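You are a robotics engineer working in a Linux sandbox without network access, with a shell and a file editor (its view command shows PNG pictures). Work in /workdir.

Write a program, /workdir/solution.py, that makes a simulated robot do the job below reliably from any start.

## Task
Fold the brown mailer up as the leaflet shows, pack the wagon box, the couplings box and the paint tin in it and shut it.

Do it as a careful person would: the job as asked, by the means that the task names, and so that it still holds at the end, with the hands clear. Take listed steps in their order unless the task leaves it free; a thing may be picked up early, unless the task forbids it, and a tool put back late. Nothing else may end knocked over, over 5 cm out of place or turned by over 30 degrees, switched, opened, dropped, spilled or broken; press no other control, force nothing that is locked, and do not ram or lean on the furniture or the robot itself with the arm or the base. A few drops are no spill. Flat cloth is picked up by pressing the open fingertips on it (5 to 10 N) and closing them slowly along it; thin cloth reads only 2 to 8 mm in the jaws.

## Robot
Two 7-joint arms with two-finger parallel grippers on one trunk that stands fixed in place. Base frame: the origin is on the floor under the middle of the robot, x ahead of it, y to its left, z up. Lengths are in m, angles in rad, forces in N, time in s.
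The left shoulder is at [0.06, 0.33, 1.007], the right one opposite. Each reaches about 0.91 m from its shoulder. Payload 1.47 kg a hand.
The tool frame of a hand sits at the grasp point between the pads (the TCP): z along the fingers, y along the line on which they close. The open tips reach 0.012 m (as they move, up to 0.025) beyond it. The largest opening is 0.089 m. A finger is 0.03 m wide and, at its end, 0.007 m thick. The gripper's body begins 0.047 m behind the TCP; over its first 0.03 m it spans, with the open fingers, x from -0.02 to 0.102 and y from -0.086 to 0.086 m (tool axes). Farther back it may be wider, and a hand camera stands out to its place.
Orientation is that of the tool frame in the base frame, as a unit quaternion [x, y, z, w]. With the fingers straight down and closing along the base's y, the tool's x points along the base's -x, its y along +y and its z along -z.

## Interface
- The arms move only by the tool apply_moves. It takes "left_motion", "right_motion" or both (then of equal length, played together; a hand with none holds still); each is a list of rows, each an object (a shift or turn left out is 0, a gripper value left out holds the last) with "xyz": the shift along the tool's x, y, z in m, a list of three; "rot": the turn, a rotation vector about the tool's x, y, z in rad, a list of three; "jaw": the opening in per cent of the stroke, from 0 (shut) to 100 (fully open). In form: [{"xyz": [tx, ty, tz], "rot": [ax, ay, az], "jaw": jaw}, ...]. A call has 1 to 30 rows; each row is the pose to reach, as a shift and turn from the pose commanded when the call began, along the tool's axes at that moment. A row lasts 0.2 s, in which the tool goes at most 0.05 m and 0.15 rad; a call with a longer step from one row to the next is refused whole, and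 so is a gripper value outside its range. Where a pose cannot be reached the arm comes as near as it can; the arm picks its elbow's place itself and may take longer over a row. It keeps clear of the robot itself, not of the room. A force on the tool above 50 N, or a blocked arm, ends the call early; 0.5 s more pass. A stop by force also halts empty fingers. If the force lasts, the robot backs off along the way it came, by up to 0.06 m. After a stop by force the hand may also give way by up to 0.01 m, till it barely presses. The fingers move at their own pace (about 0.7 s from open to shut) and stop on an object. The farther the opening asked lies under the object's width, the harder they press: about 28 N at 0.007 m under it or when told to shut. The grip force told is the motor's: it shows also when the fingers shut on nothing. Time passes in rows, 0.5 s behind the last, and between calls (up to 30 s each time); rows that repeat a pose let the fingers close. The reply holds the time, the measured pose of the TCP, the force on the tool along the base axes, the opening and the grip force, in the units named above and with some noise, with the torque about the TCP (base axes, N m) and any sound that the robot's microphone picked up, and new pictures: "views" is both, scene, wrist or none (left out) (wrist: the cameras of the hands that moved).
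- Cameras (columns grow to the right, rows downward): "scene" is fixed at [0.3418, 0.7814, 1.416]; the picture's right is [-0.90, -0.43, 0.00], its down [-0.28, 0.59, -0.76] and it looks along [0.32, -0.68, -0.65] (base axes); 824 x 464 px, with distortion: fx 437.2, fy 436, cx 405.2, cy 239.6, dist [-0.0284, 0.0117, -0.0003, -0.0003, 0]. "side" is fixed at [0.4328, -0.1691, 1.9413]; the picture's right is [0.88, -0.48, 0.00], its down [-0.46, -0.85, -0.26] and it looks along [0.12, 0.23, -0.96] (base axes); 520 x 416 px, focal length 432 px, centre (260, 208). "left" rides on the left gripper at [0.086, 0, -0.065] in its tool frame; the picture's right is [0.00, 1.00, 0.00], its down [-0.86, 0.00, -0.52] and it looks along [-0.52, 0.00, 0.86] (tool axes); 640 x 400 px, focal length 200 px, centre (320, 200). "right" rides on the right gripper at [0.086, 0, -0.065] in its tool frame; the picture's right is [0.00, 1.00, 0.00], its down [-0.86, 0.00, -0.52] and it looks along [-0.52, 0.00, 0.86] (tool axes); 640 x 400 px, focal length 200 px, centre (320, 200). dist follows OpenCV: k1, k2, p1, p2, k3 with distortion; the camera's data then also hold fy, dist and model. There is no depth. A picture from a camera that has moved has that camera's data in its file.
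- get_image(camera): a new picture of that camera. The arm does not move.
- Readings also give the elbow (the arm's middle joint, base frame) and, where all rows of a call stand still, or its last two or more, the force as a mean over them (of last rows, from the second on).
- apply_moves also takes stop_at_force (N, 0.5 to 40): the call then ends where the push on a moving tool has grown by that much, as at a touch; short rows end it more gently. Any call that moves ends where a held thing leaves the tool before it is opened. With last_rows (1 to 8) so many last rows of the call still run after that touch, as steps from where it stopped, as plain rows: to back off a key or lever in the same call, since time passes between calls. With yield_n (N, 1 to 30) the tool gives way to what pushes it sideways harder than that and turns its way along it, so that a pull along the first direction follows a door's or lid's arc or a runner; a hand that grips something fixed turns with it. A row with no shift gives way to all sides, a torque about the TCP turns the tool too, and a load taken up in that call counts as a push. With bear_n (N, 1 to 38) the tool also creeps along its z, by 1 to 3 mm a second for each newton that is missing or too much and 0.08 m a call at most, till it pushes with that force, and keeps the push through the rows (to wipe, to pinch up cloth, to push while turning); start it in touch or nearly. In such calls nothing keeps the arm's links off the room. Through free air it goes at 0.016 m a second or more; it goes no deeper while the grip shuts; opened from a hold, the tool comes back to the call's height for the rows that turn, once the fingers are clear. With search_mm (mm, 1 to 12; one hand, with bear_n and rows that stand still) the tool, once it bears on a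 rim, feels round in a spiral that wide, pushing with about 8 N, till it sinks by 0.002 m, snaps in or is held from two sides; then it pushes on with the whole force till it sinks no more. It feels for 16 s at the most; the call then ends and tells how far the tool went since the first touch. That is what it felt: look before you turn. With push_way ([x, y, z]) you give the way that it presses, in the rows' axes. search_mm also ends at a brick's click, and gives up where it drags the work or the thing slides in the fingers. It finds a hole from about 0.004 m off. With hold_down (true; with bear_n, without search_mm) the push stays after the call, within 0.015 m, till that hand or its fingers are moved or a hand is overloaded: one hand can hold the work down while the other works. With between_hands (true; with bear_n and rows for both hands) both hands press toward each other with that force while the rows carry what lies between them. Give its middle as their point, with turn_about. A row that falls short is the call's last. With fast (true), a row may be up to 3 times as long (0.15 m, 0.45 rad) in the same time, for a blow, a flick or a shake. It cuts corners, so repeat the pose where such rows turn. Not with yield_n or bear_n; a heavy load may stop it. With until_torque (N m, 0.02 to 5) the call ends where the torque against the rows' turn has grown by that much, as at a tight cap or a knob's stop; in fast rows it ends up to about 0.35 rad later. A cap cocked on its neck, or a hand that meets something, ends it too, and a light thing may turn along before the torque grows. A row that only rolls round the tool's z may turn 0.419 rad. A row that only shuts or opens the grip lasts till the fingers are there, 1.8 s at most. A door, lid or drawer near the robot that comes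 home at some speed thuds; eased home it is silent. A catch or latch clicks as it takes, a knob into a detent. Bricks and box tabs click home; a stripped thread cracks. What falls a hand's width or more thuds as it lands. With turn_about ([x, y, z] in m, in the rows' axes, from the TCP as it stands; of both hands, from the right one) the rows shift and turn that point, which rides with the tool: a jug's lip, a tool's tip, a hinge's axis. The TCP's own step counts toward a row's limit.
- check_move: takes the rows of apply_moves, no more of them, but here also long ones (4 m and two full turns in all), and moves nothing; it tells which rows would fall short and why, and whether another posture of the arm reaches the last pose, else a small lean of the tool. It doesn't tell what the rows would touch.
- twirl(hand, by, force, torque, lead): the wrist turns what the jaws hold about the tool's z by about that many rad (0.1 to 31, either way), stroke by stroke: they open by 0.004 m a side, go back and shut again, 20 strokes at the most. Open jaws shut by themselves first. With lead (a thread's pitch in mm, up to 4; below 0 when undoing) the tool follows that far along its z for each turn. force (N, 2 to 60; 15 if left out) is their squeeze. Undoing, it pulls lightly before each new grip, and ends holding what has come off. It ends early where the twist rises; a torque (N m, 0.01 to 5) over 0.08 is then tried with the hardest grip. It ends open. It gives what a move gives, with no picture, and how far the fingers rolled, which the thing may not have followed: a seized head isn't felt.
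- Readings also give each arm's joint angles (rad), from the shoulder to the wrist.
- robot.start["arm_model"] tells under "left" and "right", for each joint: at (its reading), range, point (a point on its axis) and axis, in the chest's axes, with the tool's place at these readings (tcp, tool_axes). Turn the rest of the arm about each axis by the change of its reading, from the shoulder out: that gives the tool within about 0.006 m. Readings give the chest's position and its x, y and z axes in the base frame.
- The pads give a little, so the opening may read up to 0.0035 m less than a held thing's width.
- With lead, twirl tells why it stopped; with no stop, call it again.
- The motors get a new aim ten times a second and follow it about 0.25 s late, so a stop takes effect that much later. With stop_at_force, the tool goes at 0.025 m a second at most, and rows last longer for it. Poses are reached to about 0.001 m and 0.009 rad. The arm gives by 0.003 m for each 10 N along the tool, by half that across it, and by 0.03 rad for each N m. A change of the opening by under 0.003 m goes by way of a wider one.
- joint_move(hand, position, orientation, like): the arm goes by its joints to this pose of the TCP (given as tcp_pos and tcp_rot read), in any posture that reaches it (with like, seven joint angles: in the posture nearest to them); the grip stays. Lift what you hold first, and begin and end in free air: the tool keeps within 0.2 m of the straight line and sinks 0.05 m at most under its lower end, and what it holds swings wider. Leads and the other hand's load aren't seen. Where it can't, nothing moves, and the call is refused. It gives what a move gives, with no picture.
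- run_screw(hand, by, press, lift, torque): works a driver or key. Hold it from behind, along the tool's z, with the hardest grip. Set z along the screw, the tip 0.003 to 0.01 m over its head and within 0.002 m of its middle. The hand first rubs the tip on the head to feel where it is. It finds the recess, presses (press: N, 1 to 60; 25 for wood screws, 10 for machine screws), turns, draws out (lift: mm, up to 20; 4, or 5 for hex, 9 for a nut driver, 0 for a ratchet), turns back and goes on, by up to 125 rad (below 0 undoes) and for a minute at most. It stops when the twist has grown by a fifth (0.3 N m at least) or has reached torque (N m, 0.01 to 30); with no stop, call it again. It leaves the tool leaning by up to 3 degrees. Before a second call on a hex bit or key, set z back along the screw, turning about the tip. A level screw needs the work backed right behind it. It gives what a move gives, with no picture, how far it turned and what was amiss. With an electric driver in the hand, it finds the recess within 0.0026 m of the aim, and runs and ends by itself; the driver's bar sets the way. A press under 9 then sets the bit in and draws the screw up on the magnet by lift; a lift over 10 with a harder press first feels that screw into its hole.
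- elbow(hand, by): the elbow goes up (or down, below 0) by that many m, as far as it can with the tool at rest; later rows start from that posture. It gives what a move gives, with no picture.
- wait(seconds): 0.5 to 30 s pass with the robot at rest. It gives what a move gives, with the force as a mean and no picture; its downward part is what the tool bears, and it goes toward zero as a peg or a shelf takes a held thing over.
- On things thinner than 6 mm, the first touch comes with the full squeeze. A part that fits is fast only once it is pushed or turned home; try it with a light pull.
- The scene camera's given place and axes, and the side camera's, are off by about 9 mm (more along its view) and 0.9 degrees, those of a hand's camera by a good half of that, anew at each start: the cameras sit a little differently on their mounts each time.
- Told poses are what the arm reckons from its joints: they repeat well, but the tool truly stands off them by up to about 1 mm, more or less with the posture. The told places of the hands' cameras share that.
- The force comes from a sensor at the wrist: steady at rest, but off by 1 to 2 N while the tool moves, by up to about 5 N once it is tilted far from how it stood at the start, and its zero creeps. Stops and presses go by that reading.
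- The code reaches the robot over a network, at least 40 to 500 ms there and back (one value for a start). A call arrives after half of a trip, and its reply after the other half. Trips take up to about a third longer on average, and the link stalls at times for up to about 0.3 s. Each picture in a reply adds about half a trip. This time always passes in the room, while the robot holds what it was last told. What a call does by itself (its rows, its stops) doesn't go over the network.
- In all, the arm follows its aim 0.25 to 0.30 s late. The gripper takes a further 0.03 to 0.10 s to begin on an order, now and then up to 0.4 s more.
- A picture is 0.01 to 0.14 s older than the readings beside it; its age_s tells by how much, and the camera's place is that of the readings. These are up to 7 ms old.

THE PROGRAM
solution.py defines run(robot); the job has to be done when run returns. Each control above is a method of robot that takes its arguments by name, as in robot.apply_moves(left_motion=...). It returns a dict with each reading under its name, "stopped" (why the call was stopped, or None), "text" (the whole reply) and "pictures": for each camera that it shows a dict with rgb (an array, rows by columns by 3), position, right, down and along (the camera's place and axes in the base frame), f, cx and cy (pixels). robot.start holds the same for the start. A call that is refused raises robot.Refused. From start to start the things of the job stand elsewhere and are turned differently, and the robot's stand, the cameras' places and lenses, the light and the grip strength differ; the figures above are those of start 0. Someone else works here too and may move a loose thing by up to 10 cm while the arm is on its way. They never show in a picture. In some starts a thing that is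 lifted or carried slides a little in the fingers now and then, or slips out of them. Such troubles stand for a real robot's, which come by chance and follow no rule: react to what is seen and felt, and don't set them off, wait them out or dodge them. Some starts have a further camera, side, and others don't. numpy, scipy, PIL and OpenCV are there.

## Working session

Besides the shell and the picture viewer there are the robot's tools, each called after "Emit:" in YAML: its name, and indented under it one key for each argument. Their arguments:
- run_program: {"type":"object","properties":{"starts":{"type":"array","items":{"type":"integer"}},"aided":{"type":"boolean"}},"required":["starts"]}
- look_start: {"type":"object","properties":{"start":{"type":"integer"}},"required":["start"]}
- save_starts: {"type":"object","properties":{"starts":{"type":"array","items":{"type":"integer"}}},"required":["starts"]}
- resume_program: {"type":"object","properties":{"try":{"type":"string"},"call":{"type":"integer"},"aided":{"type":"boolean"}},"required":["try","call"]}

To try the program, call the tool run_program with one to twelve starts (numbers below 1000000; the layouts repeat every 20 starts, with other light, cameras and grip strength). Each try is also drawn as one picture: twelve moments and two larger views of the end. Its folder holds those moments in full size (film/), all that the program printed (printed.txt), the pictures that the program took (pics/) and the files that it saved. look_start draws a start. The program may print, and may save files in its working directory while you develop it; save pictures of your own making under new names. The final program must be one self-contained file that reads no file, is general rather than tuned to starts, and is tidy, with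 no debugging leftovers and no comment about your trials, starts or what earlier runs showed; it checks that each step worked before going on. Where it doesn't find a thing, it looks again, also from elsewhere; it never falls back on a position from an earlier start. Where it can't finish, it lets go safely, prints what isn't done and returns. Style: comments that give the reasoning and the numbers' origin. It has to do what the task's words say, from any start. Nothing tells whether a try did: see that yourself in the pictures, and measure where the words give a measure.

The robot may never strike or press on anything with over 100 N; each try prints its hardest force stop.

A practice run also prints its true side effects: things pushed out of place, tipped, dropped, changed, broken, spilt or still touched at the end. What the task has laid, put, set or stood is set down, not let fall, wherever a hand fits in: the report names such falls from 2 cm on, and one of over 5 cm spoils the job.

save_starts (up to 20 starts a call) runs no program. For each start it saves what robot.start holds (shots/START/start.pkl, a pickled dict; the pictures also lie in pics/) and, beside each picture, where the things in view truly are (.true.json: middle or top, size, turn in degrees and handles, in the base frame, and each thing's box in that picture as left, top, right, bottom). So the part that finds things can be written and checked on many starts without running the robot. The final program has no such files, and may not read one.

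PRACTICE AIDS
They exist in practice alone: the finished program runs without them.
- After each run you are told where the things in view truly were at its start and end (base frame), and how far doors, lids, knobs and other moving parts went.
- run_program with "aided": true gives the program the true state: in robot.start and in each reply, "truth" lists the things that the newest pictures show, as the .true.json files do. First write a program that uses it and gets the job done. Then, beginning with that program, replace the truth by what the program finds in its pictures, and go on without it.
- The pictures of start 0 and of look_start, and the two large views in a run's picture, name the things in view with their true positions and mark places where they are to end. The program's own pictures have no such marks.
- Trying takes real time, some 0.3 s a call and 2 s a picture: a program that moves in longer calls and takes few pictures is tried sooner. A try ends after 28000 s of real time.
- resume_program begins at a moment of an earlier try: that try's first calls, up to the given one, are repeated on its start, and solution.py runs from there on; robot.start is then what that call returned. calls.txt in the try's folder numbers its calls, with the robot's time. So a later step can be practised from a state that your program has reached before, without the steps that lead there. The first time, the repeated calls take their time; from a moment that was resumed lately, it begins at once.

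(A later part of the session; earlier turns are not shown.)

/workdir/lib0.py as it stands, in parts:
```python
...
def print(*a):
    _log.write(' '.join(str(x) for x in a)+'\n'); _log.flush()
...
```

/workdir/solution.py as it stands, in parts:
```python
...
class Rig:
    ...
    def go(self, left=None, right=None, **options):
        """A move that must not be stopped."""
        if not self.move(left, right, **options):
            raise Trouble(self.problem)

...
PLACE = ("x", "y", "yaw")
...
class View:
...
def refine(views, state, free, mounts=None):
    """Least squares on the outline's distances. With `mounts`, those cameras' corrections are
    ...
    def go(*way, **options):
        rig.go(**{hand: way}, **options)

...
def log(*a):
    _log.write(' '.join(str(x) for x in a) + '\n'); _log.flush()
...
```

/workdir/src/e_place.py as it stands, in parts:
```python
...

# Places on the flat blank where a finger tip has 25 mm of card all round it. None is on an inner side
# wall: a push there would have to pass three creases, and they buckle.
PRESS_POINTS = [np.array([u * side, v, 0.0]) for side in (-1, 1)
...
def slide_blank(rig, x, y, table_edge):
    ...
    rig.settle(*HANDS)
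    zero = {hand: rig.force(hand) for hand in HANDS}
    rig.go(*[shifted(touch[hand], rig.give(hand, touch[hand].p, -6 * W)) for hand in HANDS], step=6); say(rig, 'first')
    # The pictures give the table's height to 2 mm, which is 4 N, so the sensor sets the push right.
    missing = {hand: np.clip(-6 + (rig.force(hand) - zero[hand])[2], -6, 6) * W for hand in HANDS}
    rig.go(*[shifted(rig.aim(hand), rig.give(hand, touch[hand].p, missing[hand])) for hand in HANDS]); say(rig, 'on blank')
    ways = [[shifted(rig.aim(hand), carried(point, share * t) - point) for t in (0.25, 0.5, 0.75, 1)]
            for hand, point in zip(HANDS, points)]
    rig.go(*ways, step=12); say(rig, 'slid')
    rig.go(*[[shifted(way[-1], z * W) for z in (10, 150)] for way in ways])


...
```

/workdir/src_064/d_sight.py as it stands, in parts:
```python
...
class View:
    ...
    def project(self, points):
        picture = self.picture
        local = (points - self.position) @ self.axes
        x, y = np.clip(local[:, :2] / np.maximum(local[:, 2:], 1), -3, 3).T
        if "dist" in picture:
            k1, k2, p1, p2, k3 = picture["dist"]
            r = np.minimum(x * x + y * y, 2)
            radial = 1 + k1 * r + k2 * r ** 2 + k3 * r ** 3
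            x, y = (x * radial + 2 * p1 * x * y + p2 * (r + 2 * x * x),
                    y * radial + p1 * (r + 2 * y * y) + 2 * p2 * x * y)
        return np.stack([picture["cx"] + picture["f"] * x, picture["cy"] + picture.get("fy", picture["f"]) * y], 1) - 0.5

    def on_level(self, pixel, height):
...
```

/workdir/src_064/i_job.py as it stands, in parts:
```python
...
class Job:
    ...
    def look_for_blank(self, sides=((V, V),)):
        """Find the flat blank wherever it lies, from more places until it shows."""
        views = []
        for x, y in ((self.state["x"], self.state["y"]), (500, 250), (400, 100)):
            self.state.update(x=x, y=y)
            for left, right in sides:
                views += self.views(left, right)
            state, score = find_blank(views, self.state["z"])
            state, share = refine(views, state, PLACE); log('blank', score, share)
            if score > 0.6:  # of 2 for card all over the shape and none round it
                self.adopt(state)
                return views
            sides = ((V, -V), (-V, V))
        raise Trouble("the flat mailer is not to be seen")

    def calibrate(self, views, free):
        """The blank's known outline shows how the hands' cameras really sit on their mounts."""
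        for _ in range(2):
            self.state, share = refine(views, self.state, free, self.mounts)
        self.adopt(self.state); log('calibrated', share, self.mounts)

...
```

Emit:
run_program:
  starts: [104,117,103,110,48,109]
  aided: true

```text
start 104: the program ran to its end; ended at 73 s after 37 calls; force stops 0; side effects: none; picture: runs/065_start104/film.png
truly, at the start (base frame, m): brown mailer middle [0.45, 0.115, 0.741], turned -64.0 degrees; wagon box middle [0.698, -0.181, 0.761], turned -59.0 degrees; brown mailer inside top [0.453, 0.116, 0.743], turned -64.0 degrees; couplings box middle [0.632, -0.226, 0.756], turned -70.0 degrees; paint tin middle [0.556, -0.243, 0.761], turned -63.0 degrees; brown mailer left outer wall middle [0.395, 0.226, 0.741], turned to -0.0 degrees (shut 90.0, open 0.0); brown mailer back wall middle [0.528, 0.153, 0.741], turned to -0.0 degrees (shut 90.0, open 0.0); brown mailer front wall middle [0.372, 0.077, 0.741], turned to 0.0 degrees (shut 90.0, open 0.0); brown mailer left back ear middle [0.476, 0.255, 0.741], turned to 0.0 degrees (shut 90.0, open 0.0); brown mailer left wall top middle [0.381, 0.257, 0.741], turned to 0.0 degrees (shut 90.0, open 0.0); brown mailer left front ear middle [0.322, 0.181, 0.741], turned to -0.0 degrees (shut 90.0, open 0.0); brown mailer left inner wall middle [0.366, 0.287, 0.741], turned to 0.0 degrees (shut 90.0, open 0.0); brown mailer right outer wall middle [0.504, 0.003, 0.741], turned to -0.0 degrees (shut 90.0, open 0.0); brown mailer lid middle [0.605, 0.19, 0.741], turned to -0.0 degrees (shut 90.0, open 0.0); brown mailer right front ear middle [0.423, -0.026, 0.741], turned to -0.0 degrees (shut 90.0, open 0.0); brown mailer right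 back ear middle [0.577, 0.049, 0.741], turned to 0.0 degrees (shut 90.0, open 0.0)
truly, at the end (base frame, m): brown mailer middle [0.444, 0.217, 0.742], turned -91.0 degrees; wagon box middle [0.698, -0.181, 0.761], turned -59.0 degrees; brown mailer inside top [0.448, 0.217, 0.743], turned -91.0 degrees; couplings box middle [0.632, -0.226, 0.756], turned -70.0 degrees; paint tin middle [0.556, -0.243, 0.761], turned -63.0 degrees; brown mailer left wall top middle [0.446, 0.375, 0.742], turned to 0.3 degrees (shut 90.0, open 0.0); brown mailer left outer wall middle [0.445, 0.341, 0.741], turned to -0.0 degrees (shut 90.0, open 0.0); brown mailer left inner wall middle [0.446, 0.409, 0.742], turned to -0.0 degrees (shut 90.0, open 0.0); brown mailer right wall top middle [0.442, 0.06, 0.742], turned to 0.4 degrees (shut 90.0, open 0.0); brown mailer right outer wall middle [0.442, 0.093, 0.741], turned to -0.0 degrees (shut 90.0, open 0.0); brown mailer right back ear middle [0.528, 0.102, 0.742], turned to 0.1 degrees (shut 90.0, open 0.0); brown mailer right inner wall middle [0.442, 0.026, 0.742], turned to 0.0 degrees (shut 90.0, open 0.0); brown mailer left back ear middle [0.531, 0.331, 0.742], turned to 0.1 degrees (shut 90.0, open 0.0); brown mailer left front ear middle [0.359, 0.333, 0.742], turned to 0.0 degrees (shut 90.0, open 0.0); brown mailer right front ear middle [0.357, 0.103, 0.742], turned to 0.1 degrees (shut 90.0, open 0.0); brown mailer right lid wing middle [0.616, 0.111, 0.742], turned to 0.1 degrees (shut 90.0, open 0.0)
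truly, parts that move: brown mailer left outer wall turns from 90 (shut) to 0 (open) degrees: -0 at the start, -0 to -0 on the way, -0 at the end; brown mailer back wall turns from 90 (shut) to 0 (open) degrees: -0 at the start, -0 to -0 on the way, -0 at the end; brown mailer front wall turns from 90 (shut) to 0 (open) degrees: 0 at the start, 0 to 0.1 on the way, 0.1 at the end; brown mailer left back ear turns from 90 (shut) to 0 (open) degrees: 0 at the start, 0 to 0.1 on the way, 0.1 at the end; brown mailer left wall top turns from 90 (shut) to 0 (open) degrees: 0 at the start, 0 to 0.3 on the way, 0.3 at the end; brown mailer left front ear turns from 90 (shut) to 0 (open) degrees: -0 at the start, -0 to -0 on the way, 0 at the end; brown mailer left inner wall turns from 90 (shut) to 0 (open) degrees: 0 at the start, 0 to 0 on the way, -0 at the end; brown mailer right outer wall turns from 90 (shut) to 0 (open) degrees: -0 at the start, -0 to -0 on the way, -0 at the end
The mailer is folded, packed and shut.

start 117: the program ran to its end; ended at 76 s after 47 calls; force stops 1, the hardest at 50 N; side effects: none; picture: runs/065_start117/film.png
truly, at the start (base frame, m): brown mailer middle [0.363, 0.113, 0.741], turned -57.0 degrees; wagon box middle [0.628, -0.256, 0.761], turned -147.0 degrees; brown mailer inside top [0.367, 0.116, 0.743], turned -57.0 degrees; couplings box middle [0.58, -0.191, 0.756], turned -158.0 degrees; paint tin middle [0.562, -0.115, 0.761], turned -151.0 degrees; brown mailer back wall middle [0.436, 0.161, 0.741], turned to -0.0 degrees (shut 90.0, open 0.0); brown mailer lid middle [0.507, 0.208, 0.741], turned to -0.0 degrees (shut 90.0, open 0.0); brown mailer left back ear middle [0.372, 0.256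, 0.741], turned to 0.0 degrees (shut 90.0, open 0.0); brown mailer right back ear middle [0.498, 0.064, 0.741], turned to 0.0 degrees (shut 90.0, open 0.0); brown mailer left lid wing middle [0.451, 0.296, 0.741], turned to 0.0 degrees (shut 90.0, open 0.0); brown mailer right lid wing middle [0.565, 0.121, 0.741], turned to 0.0 degrees (shut 90.0, open 0.0); brown mailer left outer wall middle [0.295, 0.217, 0.741], turned to -0.0 degrees (shut 90.0, open 0.0); brown mailer right inner wall middle [0.468, -0.046, 0.741], turned to 0.0 degrees (shut 90.0, open 0.0); brown mailer right outer wall middle [0.431, 0.01, 0.741], turned to -0.0 degrees (shut 90.0, open 0.0); goods board middle [0.592, -0.19, 0.743], turned -151.0 degrees; brown mailer tuck flap middle [0.576, 0.253, 0.741], turned to -0.0 degrees (shut 90.0, open 0.0)
truly, at the end (base frame, m): brown mailer middle [0.378, 0.162, 0.742], turned -86.0 degrees; wagon box middle [0.628, -0.256, 0.761], turned -147.0 degrees; brown mailer inside top [0.382, 0.162, 0.743], turned -86.0 degrees; couplings box middle [0.58, -0.191, 0.756], turned -158.0 degrees; paint tin middle [0.562, -0.115, 0.761], turned -151.0 degrees; brown mailer left back ear middle [0.454, 0.283, 0.742], turned to 0.2 degrees (shut 90.0, open 0.0); brown mailer right back ear middle [0.472, 0.054, 0.742], turned to 0.2 degrees (shut 90.0, open 0.0); brown mailer left outer wall middle [0.368, 0.286, 0.742], turned to -0.0 degrees (shut 90.0, open 0.0); brown mailer right wall top middle [0.39, 0.005, 0.742], turned to 0.3 degrees (shut 90.0, open 0.0); brown mailer left wall top middle [0.366, 0.319, 0.742], turned to 0.3 degrees (shut 90.0, open 0.0); brown mailer right outer wall middle [0.387, 0.038, 0.742], turned to 0.0 degrees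 (shut 90.0, open 0.0); brown mailer right inner wall middle [0.392, -0.029, 0.742], turned to -0.0 degrees (shut 90.0, open 0.0); brown mailer left inner wall middle [0.363, 0.353, 0.742], turned to 0.0 degrees (shut 90.0, open 0.0); brown mailer left lid wing middle [0.542, 0.279, 0.742], turned to 0.2 degrees (shut 90.0, open 0.0); brown mailer right lid wing middle [0.558, 0.071, 0.742], turned to 0.2 degrees (shut 90.0, open 0.0); brown mailer left front ear middle [0.284, 0.27, 0.742], turned to 0.1 degrees (shut 90.0, open 0.0)
truly, parts that move: brown mailer back wall turns from 90 (shut) to 0 (open) degrees: -0 at the start, -0 to -0 on the way, 0 at the end; brown mailer lid turns from 90 (shut) to 0 (open) degrees: -0 at the start, -0 to -0 on the way, -0 at the end; brown mailer left back ear turns from 90 (shut) to 0 (open) degrees: 0 at the start, 0 to 0.2 on the way, 0.2 at the end; brown mailer right back ear turns from 90 (shut) to 0 (open) degrees: 0 at the start, 0 to 0.2 on the way, 0.2 at the end; brown mailer left lid wing turns from 90 (shut) to 0 (open) degrees: 0 at the start, 0 to 0.2 on the way, 0.2 at the end; brown mailer right lid wing turns from 90 (shut) to 0 (open) degrees: 0 at the start, 0 to 0.2 on the way, 0.2 at the end; brown mailer left outer wall turns from 90 (shut) to 0 (open) degrees: -0 at the start, -0 to -0 on the way, -0 at the end; brown mailer right inner wall turns from 90 (shut) to 0 (open) degrees: 0 at the start, 0 to 0 on the way, -0 at the end
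The mailer is folded, packed and shut.

start 103: the program ran to its end; ended at 74 s after 37 calls; force stops 0; side effects: none; picture: runs/065_start103/film.png
truly, at the start (base frame, m): brown mailer middle [0.311, 0.021, 0.741], turned -79.0 degrees; wagon box middle [0.459, -0.352, 0.761], turned 178.0 degrees; brown mailer inside top [0.315, 0.022, 0.743], turned -79.0 degrees; couplings box middle [0.458, -0.271, 0.756], turned 166.0 degrees; paint tin middle [0.486, -0.199, 0.761], turned 173.0 degrees; brown mailer lid middle [0.481, 0.054, 0.741], turned to -0.0 degrees (shut 90.0, open 0.0); brown mailer back wall middle [0.397, 0.038, 0.741], turned to -0.0 degrees (shut 90.0, open 0.0); brown mailer left lid wing middle [0.461, 0.157, 0.741], turned to 0.0 degrees (shut 90.0, open 0.0); brown mailer tuck flap middle [0.561, 0.07, 0.741], turned to -0.0 degrees (shut 90.0, open 0.0); brown mailer left back ear middle [0.373, 0.15, 0.741], turned to 0.0 degrees (shut 90.0, open 0.0); brown mailer right lid wing middle [0.501, -0.048, 0.741], turned to 0.0 degrees (shut 90.0, open 0.0); brown mailer right back ear middle [0.417, -0.075, 0.741], turned to 0.0 degrees (shut 90.0, open 0.0); brown mailer left outer wall middle [0.288, 0.143, 0.741], turned to -0.0 degrees (shut 90.0, open 0.0); brown mailer left wall top middle [0.281, 0.176, 0.741], turned to 0.0 degrees (shut 90.0, open 0.0); goods board middle [0.467, -0.277, 0.743], turned 173.0 degrees; brown mailer right outer wall middle [0.335, -0.101, 0.741], turned to -0.0 degrees (shut 90.0, open 0.0)
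truly, at the end (base frame, m): brown mailer middle [0.338, 0.147, 0.742], turned -88.0 degrees; wagon box middle [0.459, -0.352, 0.761], turned 178.0 degrees; brown mailer inside top [0.342, 0.147, 0.743], turned -88.0 degrees; couplings box middle [0.458, -0.271, 0.756], turned 166.0 degrees; paint tin middle [0.486, -0.199, 0.761], turned 173.0 degrees; brown mailer left back ear middle [0.42, 0.265, 0.742], turned to 0.1 degrees (shut 90.0, open 0.0); brown mailer right back ear middle [0.427, 0.035, 0.742], turned to 0.2 degrees (shut 90.0, open 0.0); brown mailer right lid wing middle [0.515, 0.049, 0.742], turned to 0.1 degrees (shut 90.0, open 0.0); brown mailer left outer wall middle [0.334, 0.271, 0.741], turned to -0.0 degrees (shut 90.0, open 0.0); brown mailer left wall top middle [0.333, 0.305, 0.742], turned to 0.3 degrees (shut 90.0, open 0.0); brown mailer left lid wing middle [0.508, 0.257, 0.742], turned to 0.1 degrees (shut 90.0, open 0.0); brown mailer left inner wall middle [0.332, 0.338, 0.742], turned to 0.0 degrees (shut 90.0, open 0.0); brown mailer right wall top middle [0.343, -0.01, 0.742], turned to 0.5 degrees (shut 90.0, open 0.0); brown mailer right outer wall middle [0.342, 0.023, 0.741], turned to -0.0 degrees (shut 90.0, open 0.0); brown mailer right inner wall middle [0.344, -0.044, 0.742], turned to -0.0 degrees (shut 90.0, open 0.0); brown mailer back wall middle [0.425, 0.15, 0.742], turned to 0.0 degrees (shut 90.0, open 0.0)
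truly, parts that move: brown mailer lid turns from 90 (shut) to 0 (open) degrees: -0 at the start, -0 to -0 on the way, -0 at the end; brown mailer back wall turns from 90 (shut) to 0 (open) degrees: -0 at the start, -0 to -0 on the way, 0 at the end; brown mailer left lid wing turns from 90 (shut) to 0 (open) degrees: 0 at the start, 0 to 0.1 on the way, 0.1 at the end; brown mailer tuck flap turns from 90 (shut) to 0 (open) degrees: -0 at the start, -0 to 0.2 on the way, 0.2 at the end; brown mailer left back ear turns from 90 (shut) to 0 (open) degrees: 0 at the start, 0 to 0.1 on the way, 0.1 at the end; brown mailer right lid wing turns from 90 (shut) to 0 (open) degrees: 0 at the start, 0 to 0.1 on the way, 0.1 at the end; brown mailer right back ear turns from 90 (shut) to 0 (open) degrees: 0 at the start, 0 to 0.2 on the way, 0.2 at the end; brown mailer left outer wall turns from 90 (shut) to 0 (open) degrees: -0 at the start, -0 to -0 on the way, -0 at the end
The mailer is folded, packed and shut.

start 110: the program ran to its end; ended at 65 s after 37 calls; force stops 0; side effects: none; picture: runs/065_start110/film.png
truly, at the start (base frame, m): brown mailer middle [0.342, 0.046, 0.741], turned -111.0 degrees; wagon box middle [0.491, -0.269, 0.761], turned 100.0 degrees; brown mailer inside top [0.346, 0.044, 0.743], turned -111.0 degrees; couplings box middle [0.569, -0.25, 0.756], turned 89.0 degrees; paint tin middle [0.646, -0.262, 0.761], turned 96.0 degrees; brown mailer right inner wall middle [0.273, -0.132, 0.741], turned to 0.0 degrees (shut 90.0, open 0.0); brown mailer right wall top middle [0.285, -0.101, 0.741], turned to 0.0 degrees (shut 90.0, open 0.0); brown mailer left back ear middle [0.464, 0.121, 0.741], turned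 to 0.0 degrees (shut 90.0, open 0.0); brown mailer right back ear middle [0.38, -0.093, 0.741], turned to 0.0 degrees (shut 90.0, open 0.0); brown mailer left outer wall middle [0.388, 0.161, 0.741], turned to -0.0 degrees (shut 90.0, open 0.0); brown mailer right outer wall middle [0.297, -0.07, 0.741], turned to -0.0 degrees (shut 90.0, open 0.0); brown mailer left wall top middle [0.4, 0.193, 0.741], turned to 0.0 degrees (shut 90.0, open 0.0); brown mailer left lid wing middle [0.542, 0.08, 0.741], turned to 0.0 degrees (shut 90.0, open 0.0); brown mailer back wall middle [0.424, 0.014, 0.741], turned to -0.0 degrees (shut 90.0, open 0.0); brown mailer left inner wall middle [0.412, 0.224, 0.741], turned to 0.0 degrees (shut 90.0, open 0.0); brown mailer lid middle [0.503, -0.017, 0.741], turned to -0.0 degrees (shut 90.0, open 0.0)
truly, at the end (base frame, m): brown mailer middle [0.365, 0.16, 0.742], turned -96.0 degrees; wagon box middle [0.491, -0.269, 0.761], turned 100.0 degrees; brown mailer inside top [0.369, 0.16, 0.743], turned -96.0 degrees; couplings box middle [0.569, -0.25, 0.756], turned 89.0 degrees; paint tin middle [0.646, -0.262, 0.761], turned 96.0 degrees; brown mailer right back ear middle [0.438, 0.037, 0.742], turned to 0.1 degrees (shut 90.0, open 0.0); brown mailer left wall top middle [0.383, 0.317, 0.742], turned to 0.6 degrees (shut 90.0, open 0.0); brown mailer left outer wall middle [0.379, 0.284, 0.741], turned to -0.0 degrees (shut 90.0, open 0.0); brown mailer left inner wall middle [0.386, 0.35, 0.742], turned to -0.0 degrees (shut 90.0, open 0.0); brown mailer left back ear middle [0.463, 0.265, 0.742], turned to 0.0 degrees (shut 90.0, open 0.0); brown mailer right lid wing middle [0.526, 0.038, 0.742], turned to 0.1 degrees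 (shut 90.0, open 0.0); brown mailer right outer wall middle [0.352, 0.037, 0.742], turned to 0.0 degrees (shut 90.0, open 0.0); brown mailer right wall top middle [0.348, 0.004, 0.742], turned to 0.5 degrees (shut 90.0, open 0.0); brown mailer right inner wall middle [0.345, -0.03, 0.742], turned to -0.0 degrees (shut 90.0, open 0.0); brown mailer left front ear middle [0.293, 0.284, 0.742], turned to 0.1 degrees (shut 90.0, open 0.0); brown mailer back wall middle [0.452, 0.151, 0.742], turned to 0.0 degrees (shut 90.0, open 0.0)
truly, parts that move: brown mailer right inner wall turns from 90 (shut) to 0 (open) degrees: 0 at the start, 0 to 0 on the way, -0 at the end; brown mailer right wall top turns from 90 (shut) to 0 (open) degrees: 0 at the start, 0 to 0.5 on the way, 0.5 at the end; brown mailer left back ear turns from 90 (shut) to 0 (open) degrees: 0 at the start, 0 to 0 on the way, 0 at the end; brown mailer right back ear turns from 90 (shut) to 0 (open) degrees: 0 at the start, 0 to 0.1 on the way, 0.1 at the end; brown mailer left outer wall turns from 90 (shut) to 0 (open) degrees: -0 at the start, -0 to -0 on the way, -0 at the end; brown mailer right outer wall turns from 90 (shut) to 0 (open) degrees: -0 at the start, -0 to -0 on the way, 0 at the end; brown mailer left wall top turns from 90 (shut) to 0 (open) degrees: 0 at the start, 0 to 0.6 on the way, 0.6 at the end; brown mailer left lid wing turns from 90 (shut) to 0 (open) degrees: 0 at the start, 0 to 0 on the way, 0 at the end
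The mailer is folded, packed and shut.

start 48: the program ran to its end; ended at 90 s after 48 calls; force stops 0; side effects: none; picture: runs/065_start48/film.png
truly, at the start (base frame, m): brown mailer middle [0.356, 0.154, 0.741], turned -118.0 degrees; wagon box middle [0.468, -0.232, 0.761], turned -124.0 degrees; brown mailer inside top [0.359, 0.152, 0.743], turned -118.0 degrees; couplings box middle [0.398, -0.191, 0.756], turned -135.0 degrees; paint tin middle [0.351, -0.129, 0.761], turned -128.0 degrees; brown mailer left back ear middle [0.485, 0.216, 0.741], turned to 0.0 degrees (shut 90.0, open 0.0); brown mailer left outer wall middle [0.413, 0.264, 0.741], turned to -0.0 degrees (shut 90.0, open 0.0); brown mailer back wall middle [0.433, 0.113, 0.741], turned to -0.0 degrees (shut 90.0, open 0.0); brown mailer left wall top middle [0.429, 0.294, 0.741], turned to 0.0 degrees (shut 90.0, open 0.0); brown mailer left inner wall middle [0.444, 0.323, 0.741], turned to 0.0 degrees (shut 90.0, open 0.0); brown mailer left front ear middle [0.333, 0.295, 0.741], turned to -0.0 degrees (shut 90.0, open 0.0); brown mailer left lid wing middle [0.557, 0.166, 0.741], turned to 0.0 degrees (shut 90.0, open 0.0); brown mailer front wall middle [0.279, 0.194, 0.741], turned to 0.0 degrees (shut 90.0, open 0.0); brown mailer lid middle [0.509, 0.074, 0.741], turned to -0.0 degrees (shut 90.0, open 0.0); goods board middle [0.408, -0.186, 0.743], turned -128.0 degrees; brown mailer right back ear middle [0.378, 0.012, 0.741], turned to 0.0 degrees (shut 90.0, open 0.0)
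truly, at the end (base frame, m): brown mailer middle [0.367, 0.182, 0.742], turned -91.0 degrees; wagon box middle [0.478, -0.24, 0.761], turned -130.0 degrees; brown mailer inside top [0.371, 0.182, 0.743], turned -91.0 degrees; couplings box middle [0.413, -0.192, 0.756], turned -141.0 degrees; paint tin middle [0.372, -0.126, 0.761], turned -133.0 degrees; brown mailer right back ear middle [0.451, 0.066, 0.742], turned to 0.1 degrees (shut 90.0, open 0.0); brown mailer left back ear middle [0.455, 0.296, 0.742], turned to 0.1 degrees (shut 90.0, open 0.0); brown mailer left wall top middle [0.37, 0.34, 0.742], turned to 0.4 degrees (shut 90.0, open 0.0); brown mailer left outer wall middle [0.369, 0.306, 0.741], turned to -0.0 degrees (shut 90.0, open 0.0); brown mailer left inner wall middle [0.37, 0.373, 0.742], turned to -0.0 degrees (shut 90.0, open 0.0); brown mailer right outer wall middle [0.366, 0.058, 0.741], turned to -0.0 degrees (shut 90.0, open 0.0); brown mailer right wall top middle [0.365, 0.025, 0.742], turned to 0.2 degrees (shut 90.0, open 0.0); brown mailer right inner wall middle [0.365, -0.009, 0.742], turned to -0.0 degrees (shut 90.0, open 0.0); brown mailer right lid wing middle [0.539, 0.075, 0.742], turned to 0.1 degrees (shut 90.0, open 0.0); brown mailer left lid wing middle [0.542, 0.284, 0.742], turned to 0.1 degrees (shut 90.0, open 0.0); brown mailer left front ear middle [0.283, 0.299, 0.742], turned to 0.0 degrees (shut 90.0, open 0.0)
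truly, parts that move: brown mailer left back ear turns from 90 (shut) to 0 (open) degrees: 0 at the start, 0 to 0.1 on the way, 0.1 at the end; brown mailer left outer wall turns from 90 (shut) to 0 (open) degrees: -0 at the start, -0.1 to -0 on the way, -0 at the end; brown mailer back wall turns from 90 (shut) to 0 (open) degrees: -0 at the start, -0 to -0 on the way, 0 at the end; brown mailer left wall top turns from 90 (shut) to 0 (open) degrees: 0 at the start, 0 to 0.4 on the way, 0.4 at the end; brown mailer left inner wall turns from 90 (shut) to 0 (open) degrees: 0 at the start, 0 to 0 on the way, -0 at the end; brown mailer left front ear turns from 90 (shut) to 0 (open) degrees: -0 at the start, -0 to -0 on the way, 0 at the end; brown mailer left lid wing turns from 90 (shut) to 0 (open) degrees: 0 at the start, 0 to 0.1 on the way, 0.1 at the end; brown mailer front wall turns from 90 (shut) to 0 (open) degrees: 0 at the start, 0 to 0.1 on the way, 0.1 at the end
The mailer is folded, packed and shut.

start 109: the program ran to its end; ended at 152 s after 91 calls; force stops 0; side effects: none; picture: runs/065_start109/film.png
truly, at the start (base frame, m): brown mailer middle [0.689, 0.263, 0.741], turned 122.0 degrees; wagon box middle [0.609, -0.276, 0.761], turned -175.0 degrees; brown mailer inside top [0.686, 0.26, 0.743], turned 122.0 degrees; couplings box middle [0.598, -0.196, 0.756], turned 174.0 degrees; paint tin middle [0.617, -0.121, 0.761], turned -179.0 degrees; brown mailer right lid wing middle [0.487, 0.259, 0.741], turned to 0.0 degrees (shut 90.0, open 0.0); brown mailer right back ear middle [0.555, 0.314, 0.741], turned to 0.0 degrees (shut 90.0, open 0.0); brown mailer lid middle [0.543, 0.171, 0.741], turned to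 -0.0 degrees (shut 90.0, open 0.0); brown mailer tuck flap middle [0.474, 0.127, 0.741], turned to -0.0 degrees (shut 90.0, open 0.0); brown mailer back wall middle [0.615, 0.216, 0.741], turned to -0.0 degrees (shut 90.0, open 0.0); brown mailer right outer wall middle [0.623, 0.368, 0.741], turned to -0.0 degrees (shut 90.0, open 0.0); brown mailer right wall top middle [0.605, 0.396, 0.741], turned to 0.0 degrees (shut 90.0, open 0.0); brown mailer right inner wall middle [0.587, 0.424, 0.741], turned to 0.0 degrees (shut 90.0, open 0.0); goods board middle [0.608, -0.201, 0.743], turned -179.0 degrees; brown mailer left lid wing middle [0.598, 0.082, 0.741], turned to 0.0 degrees (shut 90.0, open 0.0); brown mailer left back ear middle [0.678, 0.12, 0.741], turned to 0.0 degrees (shut 90.0, open 0.0)
truly, at the end (base frame, m): brown mailer middle [0.463, 0.269, 0.742], turned -97.0 degrees; wagon box middle [0.609, -0.276, 0.761], turned -175.0 degrees; brown mailer inside top [0.467, 0.268, 0.743], turned -97.0 degrees; couplings box middle [0.598, -0.196, 0.756], turned 174.0 degrees; paint tin middle [0.617, -0.121, 0.761], turned -179.0 degrees; brown mailer left outer wall middle [0.478, 0.392, 0.742], turned to -0.0 degrees (shut 90.0, open 0.0); brown mailer left wall top middle [0.482, 0.425, 0.742], turned to 0.3 degrees (shut 90.0, open 0.0); brown mailer right back ear middle [0.535, 0.145, 0.742], turned to 0.3 degrees (shut 90.0, open 0.0); brown mailer right wall top middle [0.445, 0.112, 0.742], turned to 0.1 degrees (shut 90.0, open 0.0); brown mailer left inner wall middle [0.485, 0.459, 0.742], turned to 0.0 degrees (shut 90.0, open 0.0); brown mailer right outer wall middle [0.449, 0.146, 0.742], turned to -0.0 degrees (shut 90.0, open 0.0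); brown mailer right inner wall middle [0.441, 0.079, 0.742], turned to 0.1 degrees (shut 90.0, open 0.0); brown mailer left back ear middle [0.562, 0.373, 0.742], turned to 0.1 degrees (shut 90.0, open 0.0); brown mailer left front ear middle [0.391, 0.393, 0.742], turned to 0.2 degrees (shut 90.0, open 0.0); brown mailer right lid wing middle [0.623, 0.145, 0.742], turned to 0.6 degrees (shut 90.0, open 0.0); brown mailer right front ear middle [0.365, 0.164, 0.742], turned to 0.3 degrees (shut 90.0, open 0.0)
truly, parts that move: brown mailer right lid wing turns from 90 (shut) to 0 (open) degrees: 0 at the start, 0 to 0.6 on the way, 0.6 at the end; brown mailer right back ear turns from 90 (shut) to 0 (open) degrees: 0 at the start, 0 to 0.3 on the way, 0.3 at the end; brown mailer lid turns from 90 (shut) to 0 (open) degrees: -0 at the start, -0 to -0 on the way, 0 at the end; brown mailer tuck flap turns from 90 (shut) to 0 (open) degrees: -0 at the start, -0 to 0.3 on the way, 0.3 at the end; brown mailer back wall turns from 90 (shut) to 0 (open) degrees: -0 at the start, -0 to -0 on the way, -0 at the end; brown mailer right outer wall turns from 90 (shut) to 0 (open) degrees: -0 at the start, -0 to 0.1 on the way, -0 at the end; brown mailer right wall top turns from 90 (shut) to 0 (open) degrees: 0 at the start, -0.1 to 0.1 on the way, 0.1 at the end; brown mailer right inner wall turns from 90 (shut) to 0 (open) degrees: 0 at the start, 0 to 0.2 on the way, 0.1 at the end
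The mailer is folded, packed and shut.
```

```bash
cd /workdir && for s in 104 117 103 110 48 109; do echo == $s; grep -E "^(slide|first|on blank|RESUME|slid|TROUBLE)" runs/065_start$s/log.txt | sed 's/array//g' | cut -c1-150 | head -12; done
```

```text
== 104
slide 1 -39.15464784917944 [-83.7  37.3   0. ] (([-124.,    0.,    0.]), ([124.,   0.,   0.])) 58.00000000000003
first t=32 L e[1 1 4] F[-2 -1  9] w0 R e[0 1 3] F[ 1 -1  7] w0 |  M[-1.  1.  3.] -0 0 | 
on blank t=33 L e[0 1 3] F[-1 -1  5] w0 R e[0 1 3] F[ 0 -3  6] w0 |  M[-1.  1.  3.] -0 0 | 
slid t=37 L e[-1  0  3] F[ 1 -3  7] w0 R e[0 1 3] F[3 0 8] w0 |  M[-95.  41.   3.] -27 0 | 
== 117
slide 1 -49.684026042597594 [-21.2  39.    0. ] (([-55., 172.,   0.]), ([124.,   0.,   0.])) 22.547030493752814
first t=28 L e[1 0 2] F[ 0 -1  5] w0 R e[-1  1  2] F[0 0 4] w0 |  M[-1.  1.  1.] -0 0 | 
on blank t=29 L e[1 1 3] F[-2 -2  7] w0 R e[-1  1  4] F[ 0 -1  7] w0 |  M[-1.  1.  1.] -0 0 | 
RESUME stopped in row 12 (right hand): the force on the tool passed its limit 0
slid t=33 L e[-1  1  3] F[-3 -1  7] w0 R e[1 0 3] F[ 3 -3 10] w0 |  M[-17.  29.   1.] -21 0 | 
slide 1 -17.20038169666975 [-31.    0.4   0. ] (([-55., 172.,   0.]), ([124.,   0.,   0.])) 58.243831746128194
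first t=42 L e[0 1 2] F[-2 -1  4] w0 R e[-1  0  2] F[ 1 -1  4] w0 |  M[-1.  1.  1.] 1 0 | 
on blank t=43 L e[0 1 4] F[-1 -1  6] w0 R e[-1  1  4] F[ 1 -2  6] w0 |  M[-1.  1.  1.] 1 0 | 
slid t=45 L e[0 1 4] F[-1 -1  6] w0 R e[0 0 4] F[5 0 9] w0 |  M[-21.   5.   1.] -7 0 | 
== 103
slide 1 -16.755017861249655 [-139.2   59.     0. ] (([-55., 172.,   0.]), ([124.,   0.,   0.])) 58.243831746128166
first t=35 L e[0 1 4] F[-3 -1  8] w0 R e[0 0 4] F[ 2 -1  8] w0 |  M[-1.  0.  2.] -0 0 | 
on blank t=36 L e[-1  0  3] F[-2 -1  5] w0 R e[1 0 3] F[ 1 -3  8] w0 |  M[-1.  0.  2.] -0 0 | 
slid t=40 L e[1 0 3] F[ 2 -2  7] w0 R e[0 0 3] F[4 0 8] w0 |  M[-120.   51.    2.] -9 0 | 
== 110
slide 1 32.27418285645696 [-172.3  -34.9    0. ] (([-124.,    0.,    0.]), ([124.,   0.,   0.])) 46.68529048682609
first t=28 L e[0 0 3] F[-2 -2  8] w0 R e[-1  0  4] F[2 0 9] w0 |  M[-0.  1.  2.] 1 0 | 
on blank t=29 L e[0 0 3] F[ 0 -3  8] w0 R e[0 0 2] F[3 0 8] w0 |  M[-0.  1.  2.] 1 0 | 
slid t=32 L e[0 1 3] F[3 2 8] w0 R e[0 0 3] F[ 3 -1 10] w0 |  M[-115.  -19.    3.] 16 0 | 
== 48
slide 1 42.58072091061857 [-69.6  -7.7   0. ] (([-124.,    0.,    0.]), ([124.,   0.,   0.])) 47.360196051111586
first t=34 L e[-1  1  6] F[ 0 -5 14] w0 R e[0 0 5] F[ 2  0 10] w0 |  M[1. 2. 4.] 0 0 | 
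on blank t=35 L e[-1  0  3] F[-1 -4  8] w0 R e[0 0 4] F[ 1 -1  7] w0 |  M[1. 2. 4.] 0 0 | 
slid t=38 L e[0 3 3] F[0 2 7] w0 R e[ 1 -1  4] F[ 2 -4  8] w0 |  M[-20.   2.   4.] 19 0 | 
slide 1 15.408602377810595 [-23.9   3.7   0. ] (([-124.,    0.,    0.]), ([ 55., 172.,   0.])) 58.243831746128166
first t=49 L e[0 1 6] F[-1 -4 14] w0 R e[0 1 5] F[ 0 -2  8] w0 |  M[2. 1. 4.] 1 0 | 
on blank t=50 L e[ 0 -1  3] F[ 1 -4  9] w0 R e[0 1 4] F[ 0 -1  7] w0 |  M[2. 2. 4.] 1 0 | 
slid t=53 L e[0 2 3] F[0 2 6] w0 R e[2 1 4] F[ 4 -1  9] w0 |  M[-8.  2.  4.] 9 0 | 
== 109
slide 0.35 221.06553568305844 [ 99.6 105.4   0. ] (([ 55., -87.,   0.]), ([ 55., 172.,   0.])) 35.077415882759965
first t=28 L e[-1 -1  4] F[1 1 4] w0 R e[ 0 -1  3] F[0 1 3] w0 |  M[-1.  1.  3.] -1 0 | 
on blank t=28 L e[-1 -1  4] F[0 1 5] w0 R e[ 0 -2  5] F[0 0 5] w0 |  M[-1.  1.  2.] -1 0 | 
slid t=34 L e[-1 -3  4] F[-1 -3  6] w0 R e[3 0 5] F[3 2 8] w0 |  M[48. 25.  3.] 37 0 | 
slide 0.35 163.92117556075402 [123.4  17.6   0. ] (([-55., -87.,   0.]), ([ 55., 172.,   0.])) 73.5729397419849
first t=45 L e[-1  0  3] F[2 1 5] w0 R e[ 0 -1  3] F[1 1 4] w0 |  M[-1.  0.  3.] -1 0 | 
on blank t=46 L e[-1  0  4] F[1 1 5] w0 R e[-1 -1  4] F[0 0 5] w0 |  M[-1.  0.  3.] -1 0 | 
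slid t=50 L e[-2 -1  5] F[-3 -1  6] w0 R e[0 0 4] F[3 1 8] w0 |  M[40. -6.  3.] 26 0 | 
slide 0.5 123.86682869259403 [110.1 -19.    0. ] (([-124.,    0.,    0.]), ([ 55., 172.,   0.])) 18.01826885138064
first t=62 L e[-1  1  3] F[0 1 5] w0 R e[-1 -1  3] F[1 1 5] w0 |  M[-2.  1.  2.] -0 0 | 
on blank t=62 L e[-2  1  4] F[0 1 5] w0 R e[-1 -1  4] F[1 0 5] w0 |  M[-2.  1.  2.] -0 0 | 
slid t=67 L e[-3  1  4] F[-3  1  6] w0 R e[-1  1  4] F[2 2 8] w0 |  M[ 30. -28.   3.] 25 0 | 
```

```bash
cd /workdir && python3 - <<'E'
p='src/e_place.py'; s=open(p).read()
s=s.replace('''    rig.go(*ways, step=12); say''','''    # Slowly, at 60 mm a second, so that a tip that skids over a crease does so gently.
    rig.go(*ways, step=12); say''')
s=s.replace('''# Places on the flat blank where a finger tip has 25 mm of card all round it. None is on an inner side
# wall: a push there would have to pass three creases, and they buckle.''','''# Places on the flat blank where a finger tip has 25 mm of card all round it. None is on an inner side
# wall, from where a push would have to pass three creases to reach the base.''')
open(p,'w').write(s)
p='src/d_sight.py'; s=open(p).read()
s=s.replace('''        return np.stack([picture["cx"] + picture["f"] * x, picture["cy"] + picture.get("fy", picture["f"]) * y], 1) - 0.5
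''','''        fx, fy = picture["f"], picture.get("fy", picture["f"])
        return np.stack([picture["cx"] + fx * x, picture["cy"] + fy * y], 1) - 0.5
''')
open(p,'w').write(s)
E
./mk && python3 smoke.py | tail -2 && ./mk final && awk 'length>120{print FILENAME": "FNR": "length}' solution.py; grep -n -E "say\(|log\(|DEBUG|heard\(|keep\(|report\(|broke\(|mark\(|begin\(|truth|open\(|pickle" solution.py; python3 -m pyflakes solution.py 2>&1 | head; grep -n -i -E "trial|start [0-9]|earlier run|tried|tuned" solution.py; wc -l solution.py; cat smoke.py | head -40
```

```text
built 1672 lines 23:59:48
The mailer is folded, packed and shut.
616.9999999999997
built 1588 lines 23:59:53
385:CARD_RED = 0.34  # log(red / blue) of the brown card over that of the grey table, in any light
396:        red, green = np.log(rgb[..., 0] / rgb[..., 2]), np.log(rgb[..., 0] / rgb[..., 1])
python3.13: No module named pyflakes
1587 solution.py
import os,pickle,numpy as np,copy,sys
from scipy.spatial.transform import Rotation as Ro
src=open('/workdir/solution.py').read(); sys.path.insert(0,'/workdir'); from lk import load
os.makedirs('/tmp/smoke',exist_ok=True); os.chdir('/tmp/smoke')
CALLS=[]
class Fake:
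    class Refused(Exception): pass
    def __init__(s):
        s.start=pickle.load(open('/workdir/shots/7/start.pkl','rb')); s.r=dict(s.start,stopped=None,text='click'); s.L=load('/workdir/runs/056_start7/look_02_cal.pkl'); s.G=load('/workdir/runs/056_start7/look_07_goods.pkl')
    def apply_moves(s,left_motion=None,right_motion=None,**k):
        s.r=dict(s.r)
        for h,m in(('left',left_motion),('right',right_motion)):
            if m:
                assert len(m)<=30; p=np.zeros(3); q=Ro.identity()
                for r in m:
                    assert np.linalg.norm(np.array(r['xyz'])-p)<=.05 and (q.inv()*Ro.from_rotvec(r['rot'])).magnitude()<=.15; p=np.array(r['xyz']); q=Ro.from_rotvec(r['rot'])
                R=Ro.from_quat(s.r[h+'_tcp_rot']); s.r[h+'_tcp_pos']=list(np.array(s.r[h+'_tcp_pos'])+R.apply(p)); s.r[h+'_tcp_rot']=list((R*q).as_quat()); s.r[h+'_gripper_width']=(m[-1]['jaw']*.89+(30 if s.goods else 6))/1000
        CALLS.append(' '.join(f"{h[0]}{np.round(np.array(s.r[h+'_tcp_pos'])*1000,1)+0}{np.round(Ro.from_quat(s.r[h+'_tcp_rot']).as_matrix()[:,::2].ravel(),2)+0}{len(m)},{m[-1]['jaw']:.0f}" for h,m in(('left',left_motion),('right',right_motion)) if m)+' '+[f.name for f in __import__('traceback').extract_stack() if f.name not in('go','move','play','apply_moves','f')][-1][:0])
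        s.r['time']+=.2*len(left_motion or right_motion)+.8
        return s.r
    def joint_move(s,hand,position,orientation,like):
        s.r=dict(s.r); s.r[hand+'_tcp_pos']=position; s.r[hand+'_tcp_rot']=orientation; s.r[hand+'_joint angles']=like; s.r['time']+=3; return s.r
    def get_image(s,camera): return dict(s.r,pictures=(s.G if s.goods and camera=='right' else s.L)['pictures'])
    goods=False
exec(src)
F=Fake()
_g=Job.look_for_goods
def lg(self,t,tray=False):
    g=F.goods; F.goods=True; _g(self,t,tray); F.goods=g
    if tray: self.goods.update({k:(self.rig.origin+self.rig.axes@[*PACKING[k][0],3],self.state['yaw']) for k in t})
Job.look_for_goods=lg
_l=Job.look
def lk(self,free=(),sides=(V,V),*o):
    if not hasattr(self,'once'): self.once=1; _l(self,free,sides,*o)
    self.views(*sides); self.adopt(dict(self.state,**(o[0] if o else {})))
Job.look=lk
_p=Job.pack_goods
def pg(self):
    global find_thing
    F.goods=True; _p(self); F.goods=False
```

```bash
cd /workdir && python3 smoke.py | tail -2; python3 - <<'E'
import ast,builtins
t=ast.parse(open('/workdir/solution.py').read())
names=[n for n in ast.walk(t) if isinstance(n,ast.Name)]
loaded={n.id for n in names if isinstance(n.ctx,ast.Load)}|{n.attr for n in ast.walk(t) if isinstance(n,ast.Attribute)}
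defined={n.id for n in names if isinstance(n.ctx,ast.Store)}|{n.name for n in ast.walk(t) if isinstance(n,(ast.FunctionDef,ast.ClassDef))}|{a.arg for n in ast.walk(t) if isinstance(n,ast.arguments) for a in n.args+([n.vararg] if n.vararg else [])+([n.kwarg] if n.kwarg else [])}|{(a.asname or a.name) for n in ast.walk(t) if isinstance(n,(ast.Import,ast.ImportFrom)) for a in n.names}|{n.name for n in ast.walk(t) if isinstance(n,ast.ExceptHandler)}
print('undefined',{n.id for n in names if isinstance(n.ctx,ast.Load)}-defined-set(dir(builtins)))
print('never used',defined-loaded)
for f in ast.walk(t):
    if isinstance(f,ast.FunctionDef):
        st={n.id for n in ast.walk(f) if isinstance(n,ast.Name) and isinstance(n.ctx,ast.Store)}|{a.arg for a in f.args.args}
        ld={n.id for n in ast.walk(f) if isinstance(n,ast.Name) and isinstance(n.ctx,ast.Load)}
        u=st-ld-{'_','self'}
        if u: print(f.name,u)
E
```

```text
The mailer is folded, packed and shut.
616.9999999999997
undefined set()
never used {'__init__', 'run', '_'}
look_for_blank {'share'}
calibrate {'share'}
```

```bash
cd /workdir && python3 - <<'E'
p='src/i_job.py'; s=open(p).read()
s=s.replace("state, share = refine(views, state, PLACE); log('blank', score, share)","state = refine(views, state, PLACE)[0]; log('blank', score)")
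s=s.replace("self.state, share = refine(views, self.state, free, self.mounts)","self.state = refine(views, self.state, free, self.mounts)[0]")
s=s.replace("log('calibrated', share, self.mounts)","log('calibrated', self.mounts)")
open(p,'w').write(s)
E
./mk && python3 smoke.py | tail -2 && ./mk final && python3 smoke.py | tail -2 && cp solution.py final_066.py && rm -rf src_066 && cp -r src src_066 && md5sum solution.py
```

```text
built 1672 lines 00:00:12
The mailer is folded, packed and shut.
616.9999999999997
built 1588 lines 00:00:17
The mailer is folded, packed and shut.
616.9999999999997
c21adf57d48d1035f5a63f87737e756e  solution.py
```

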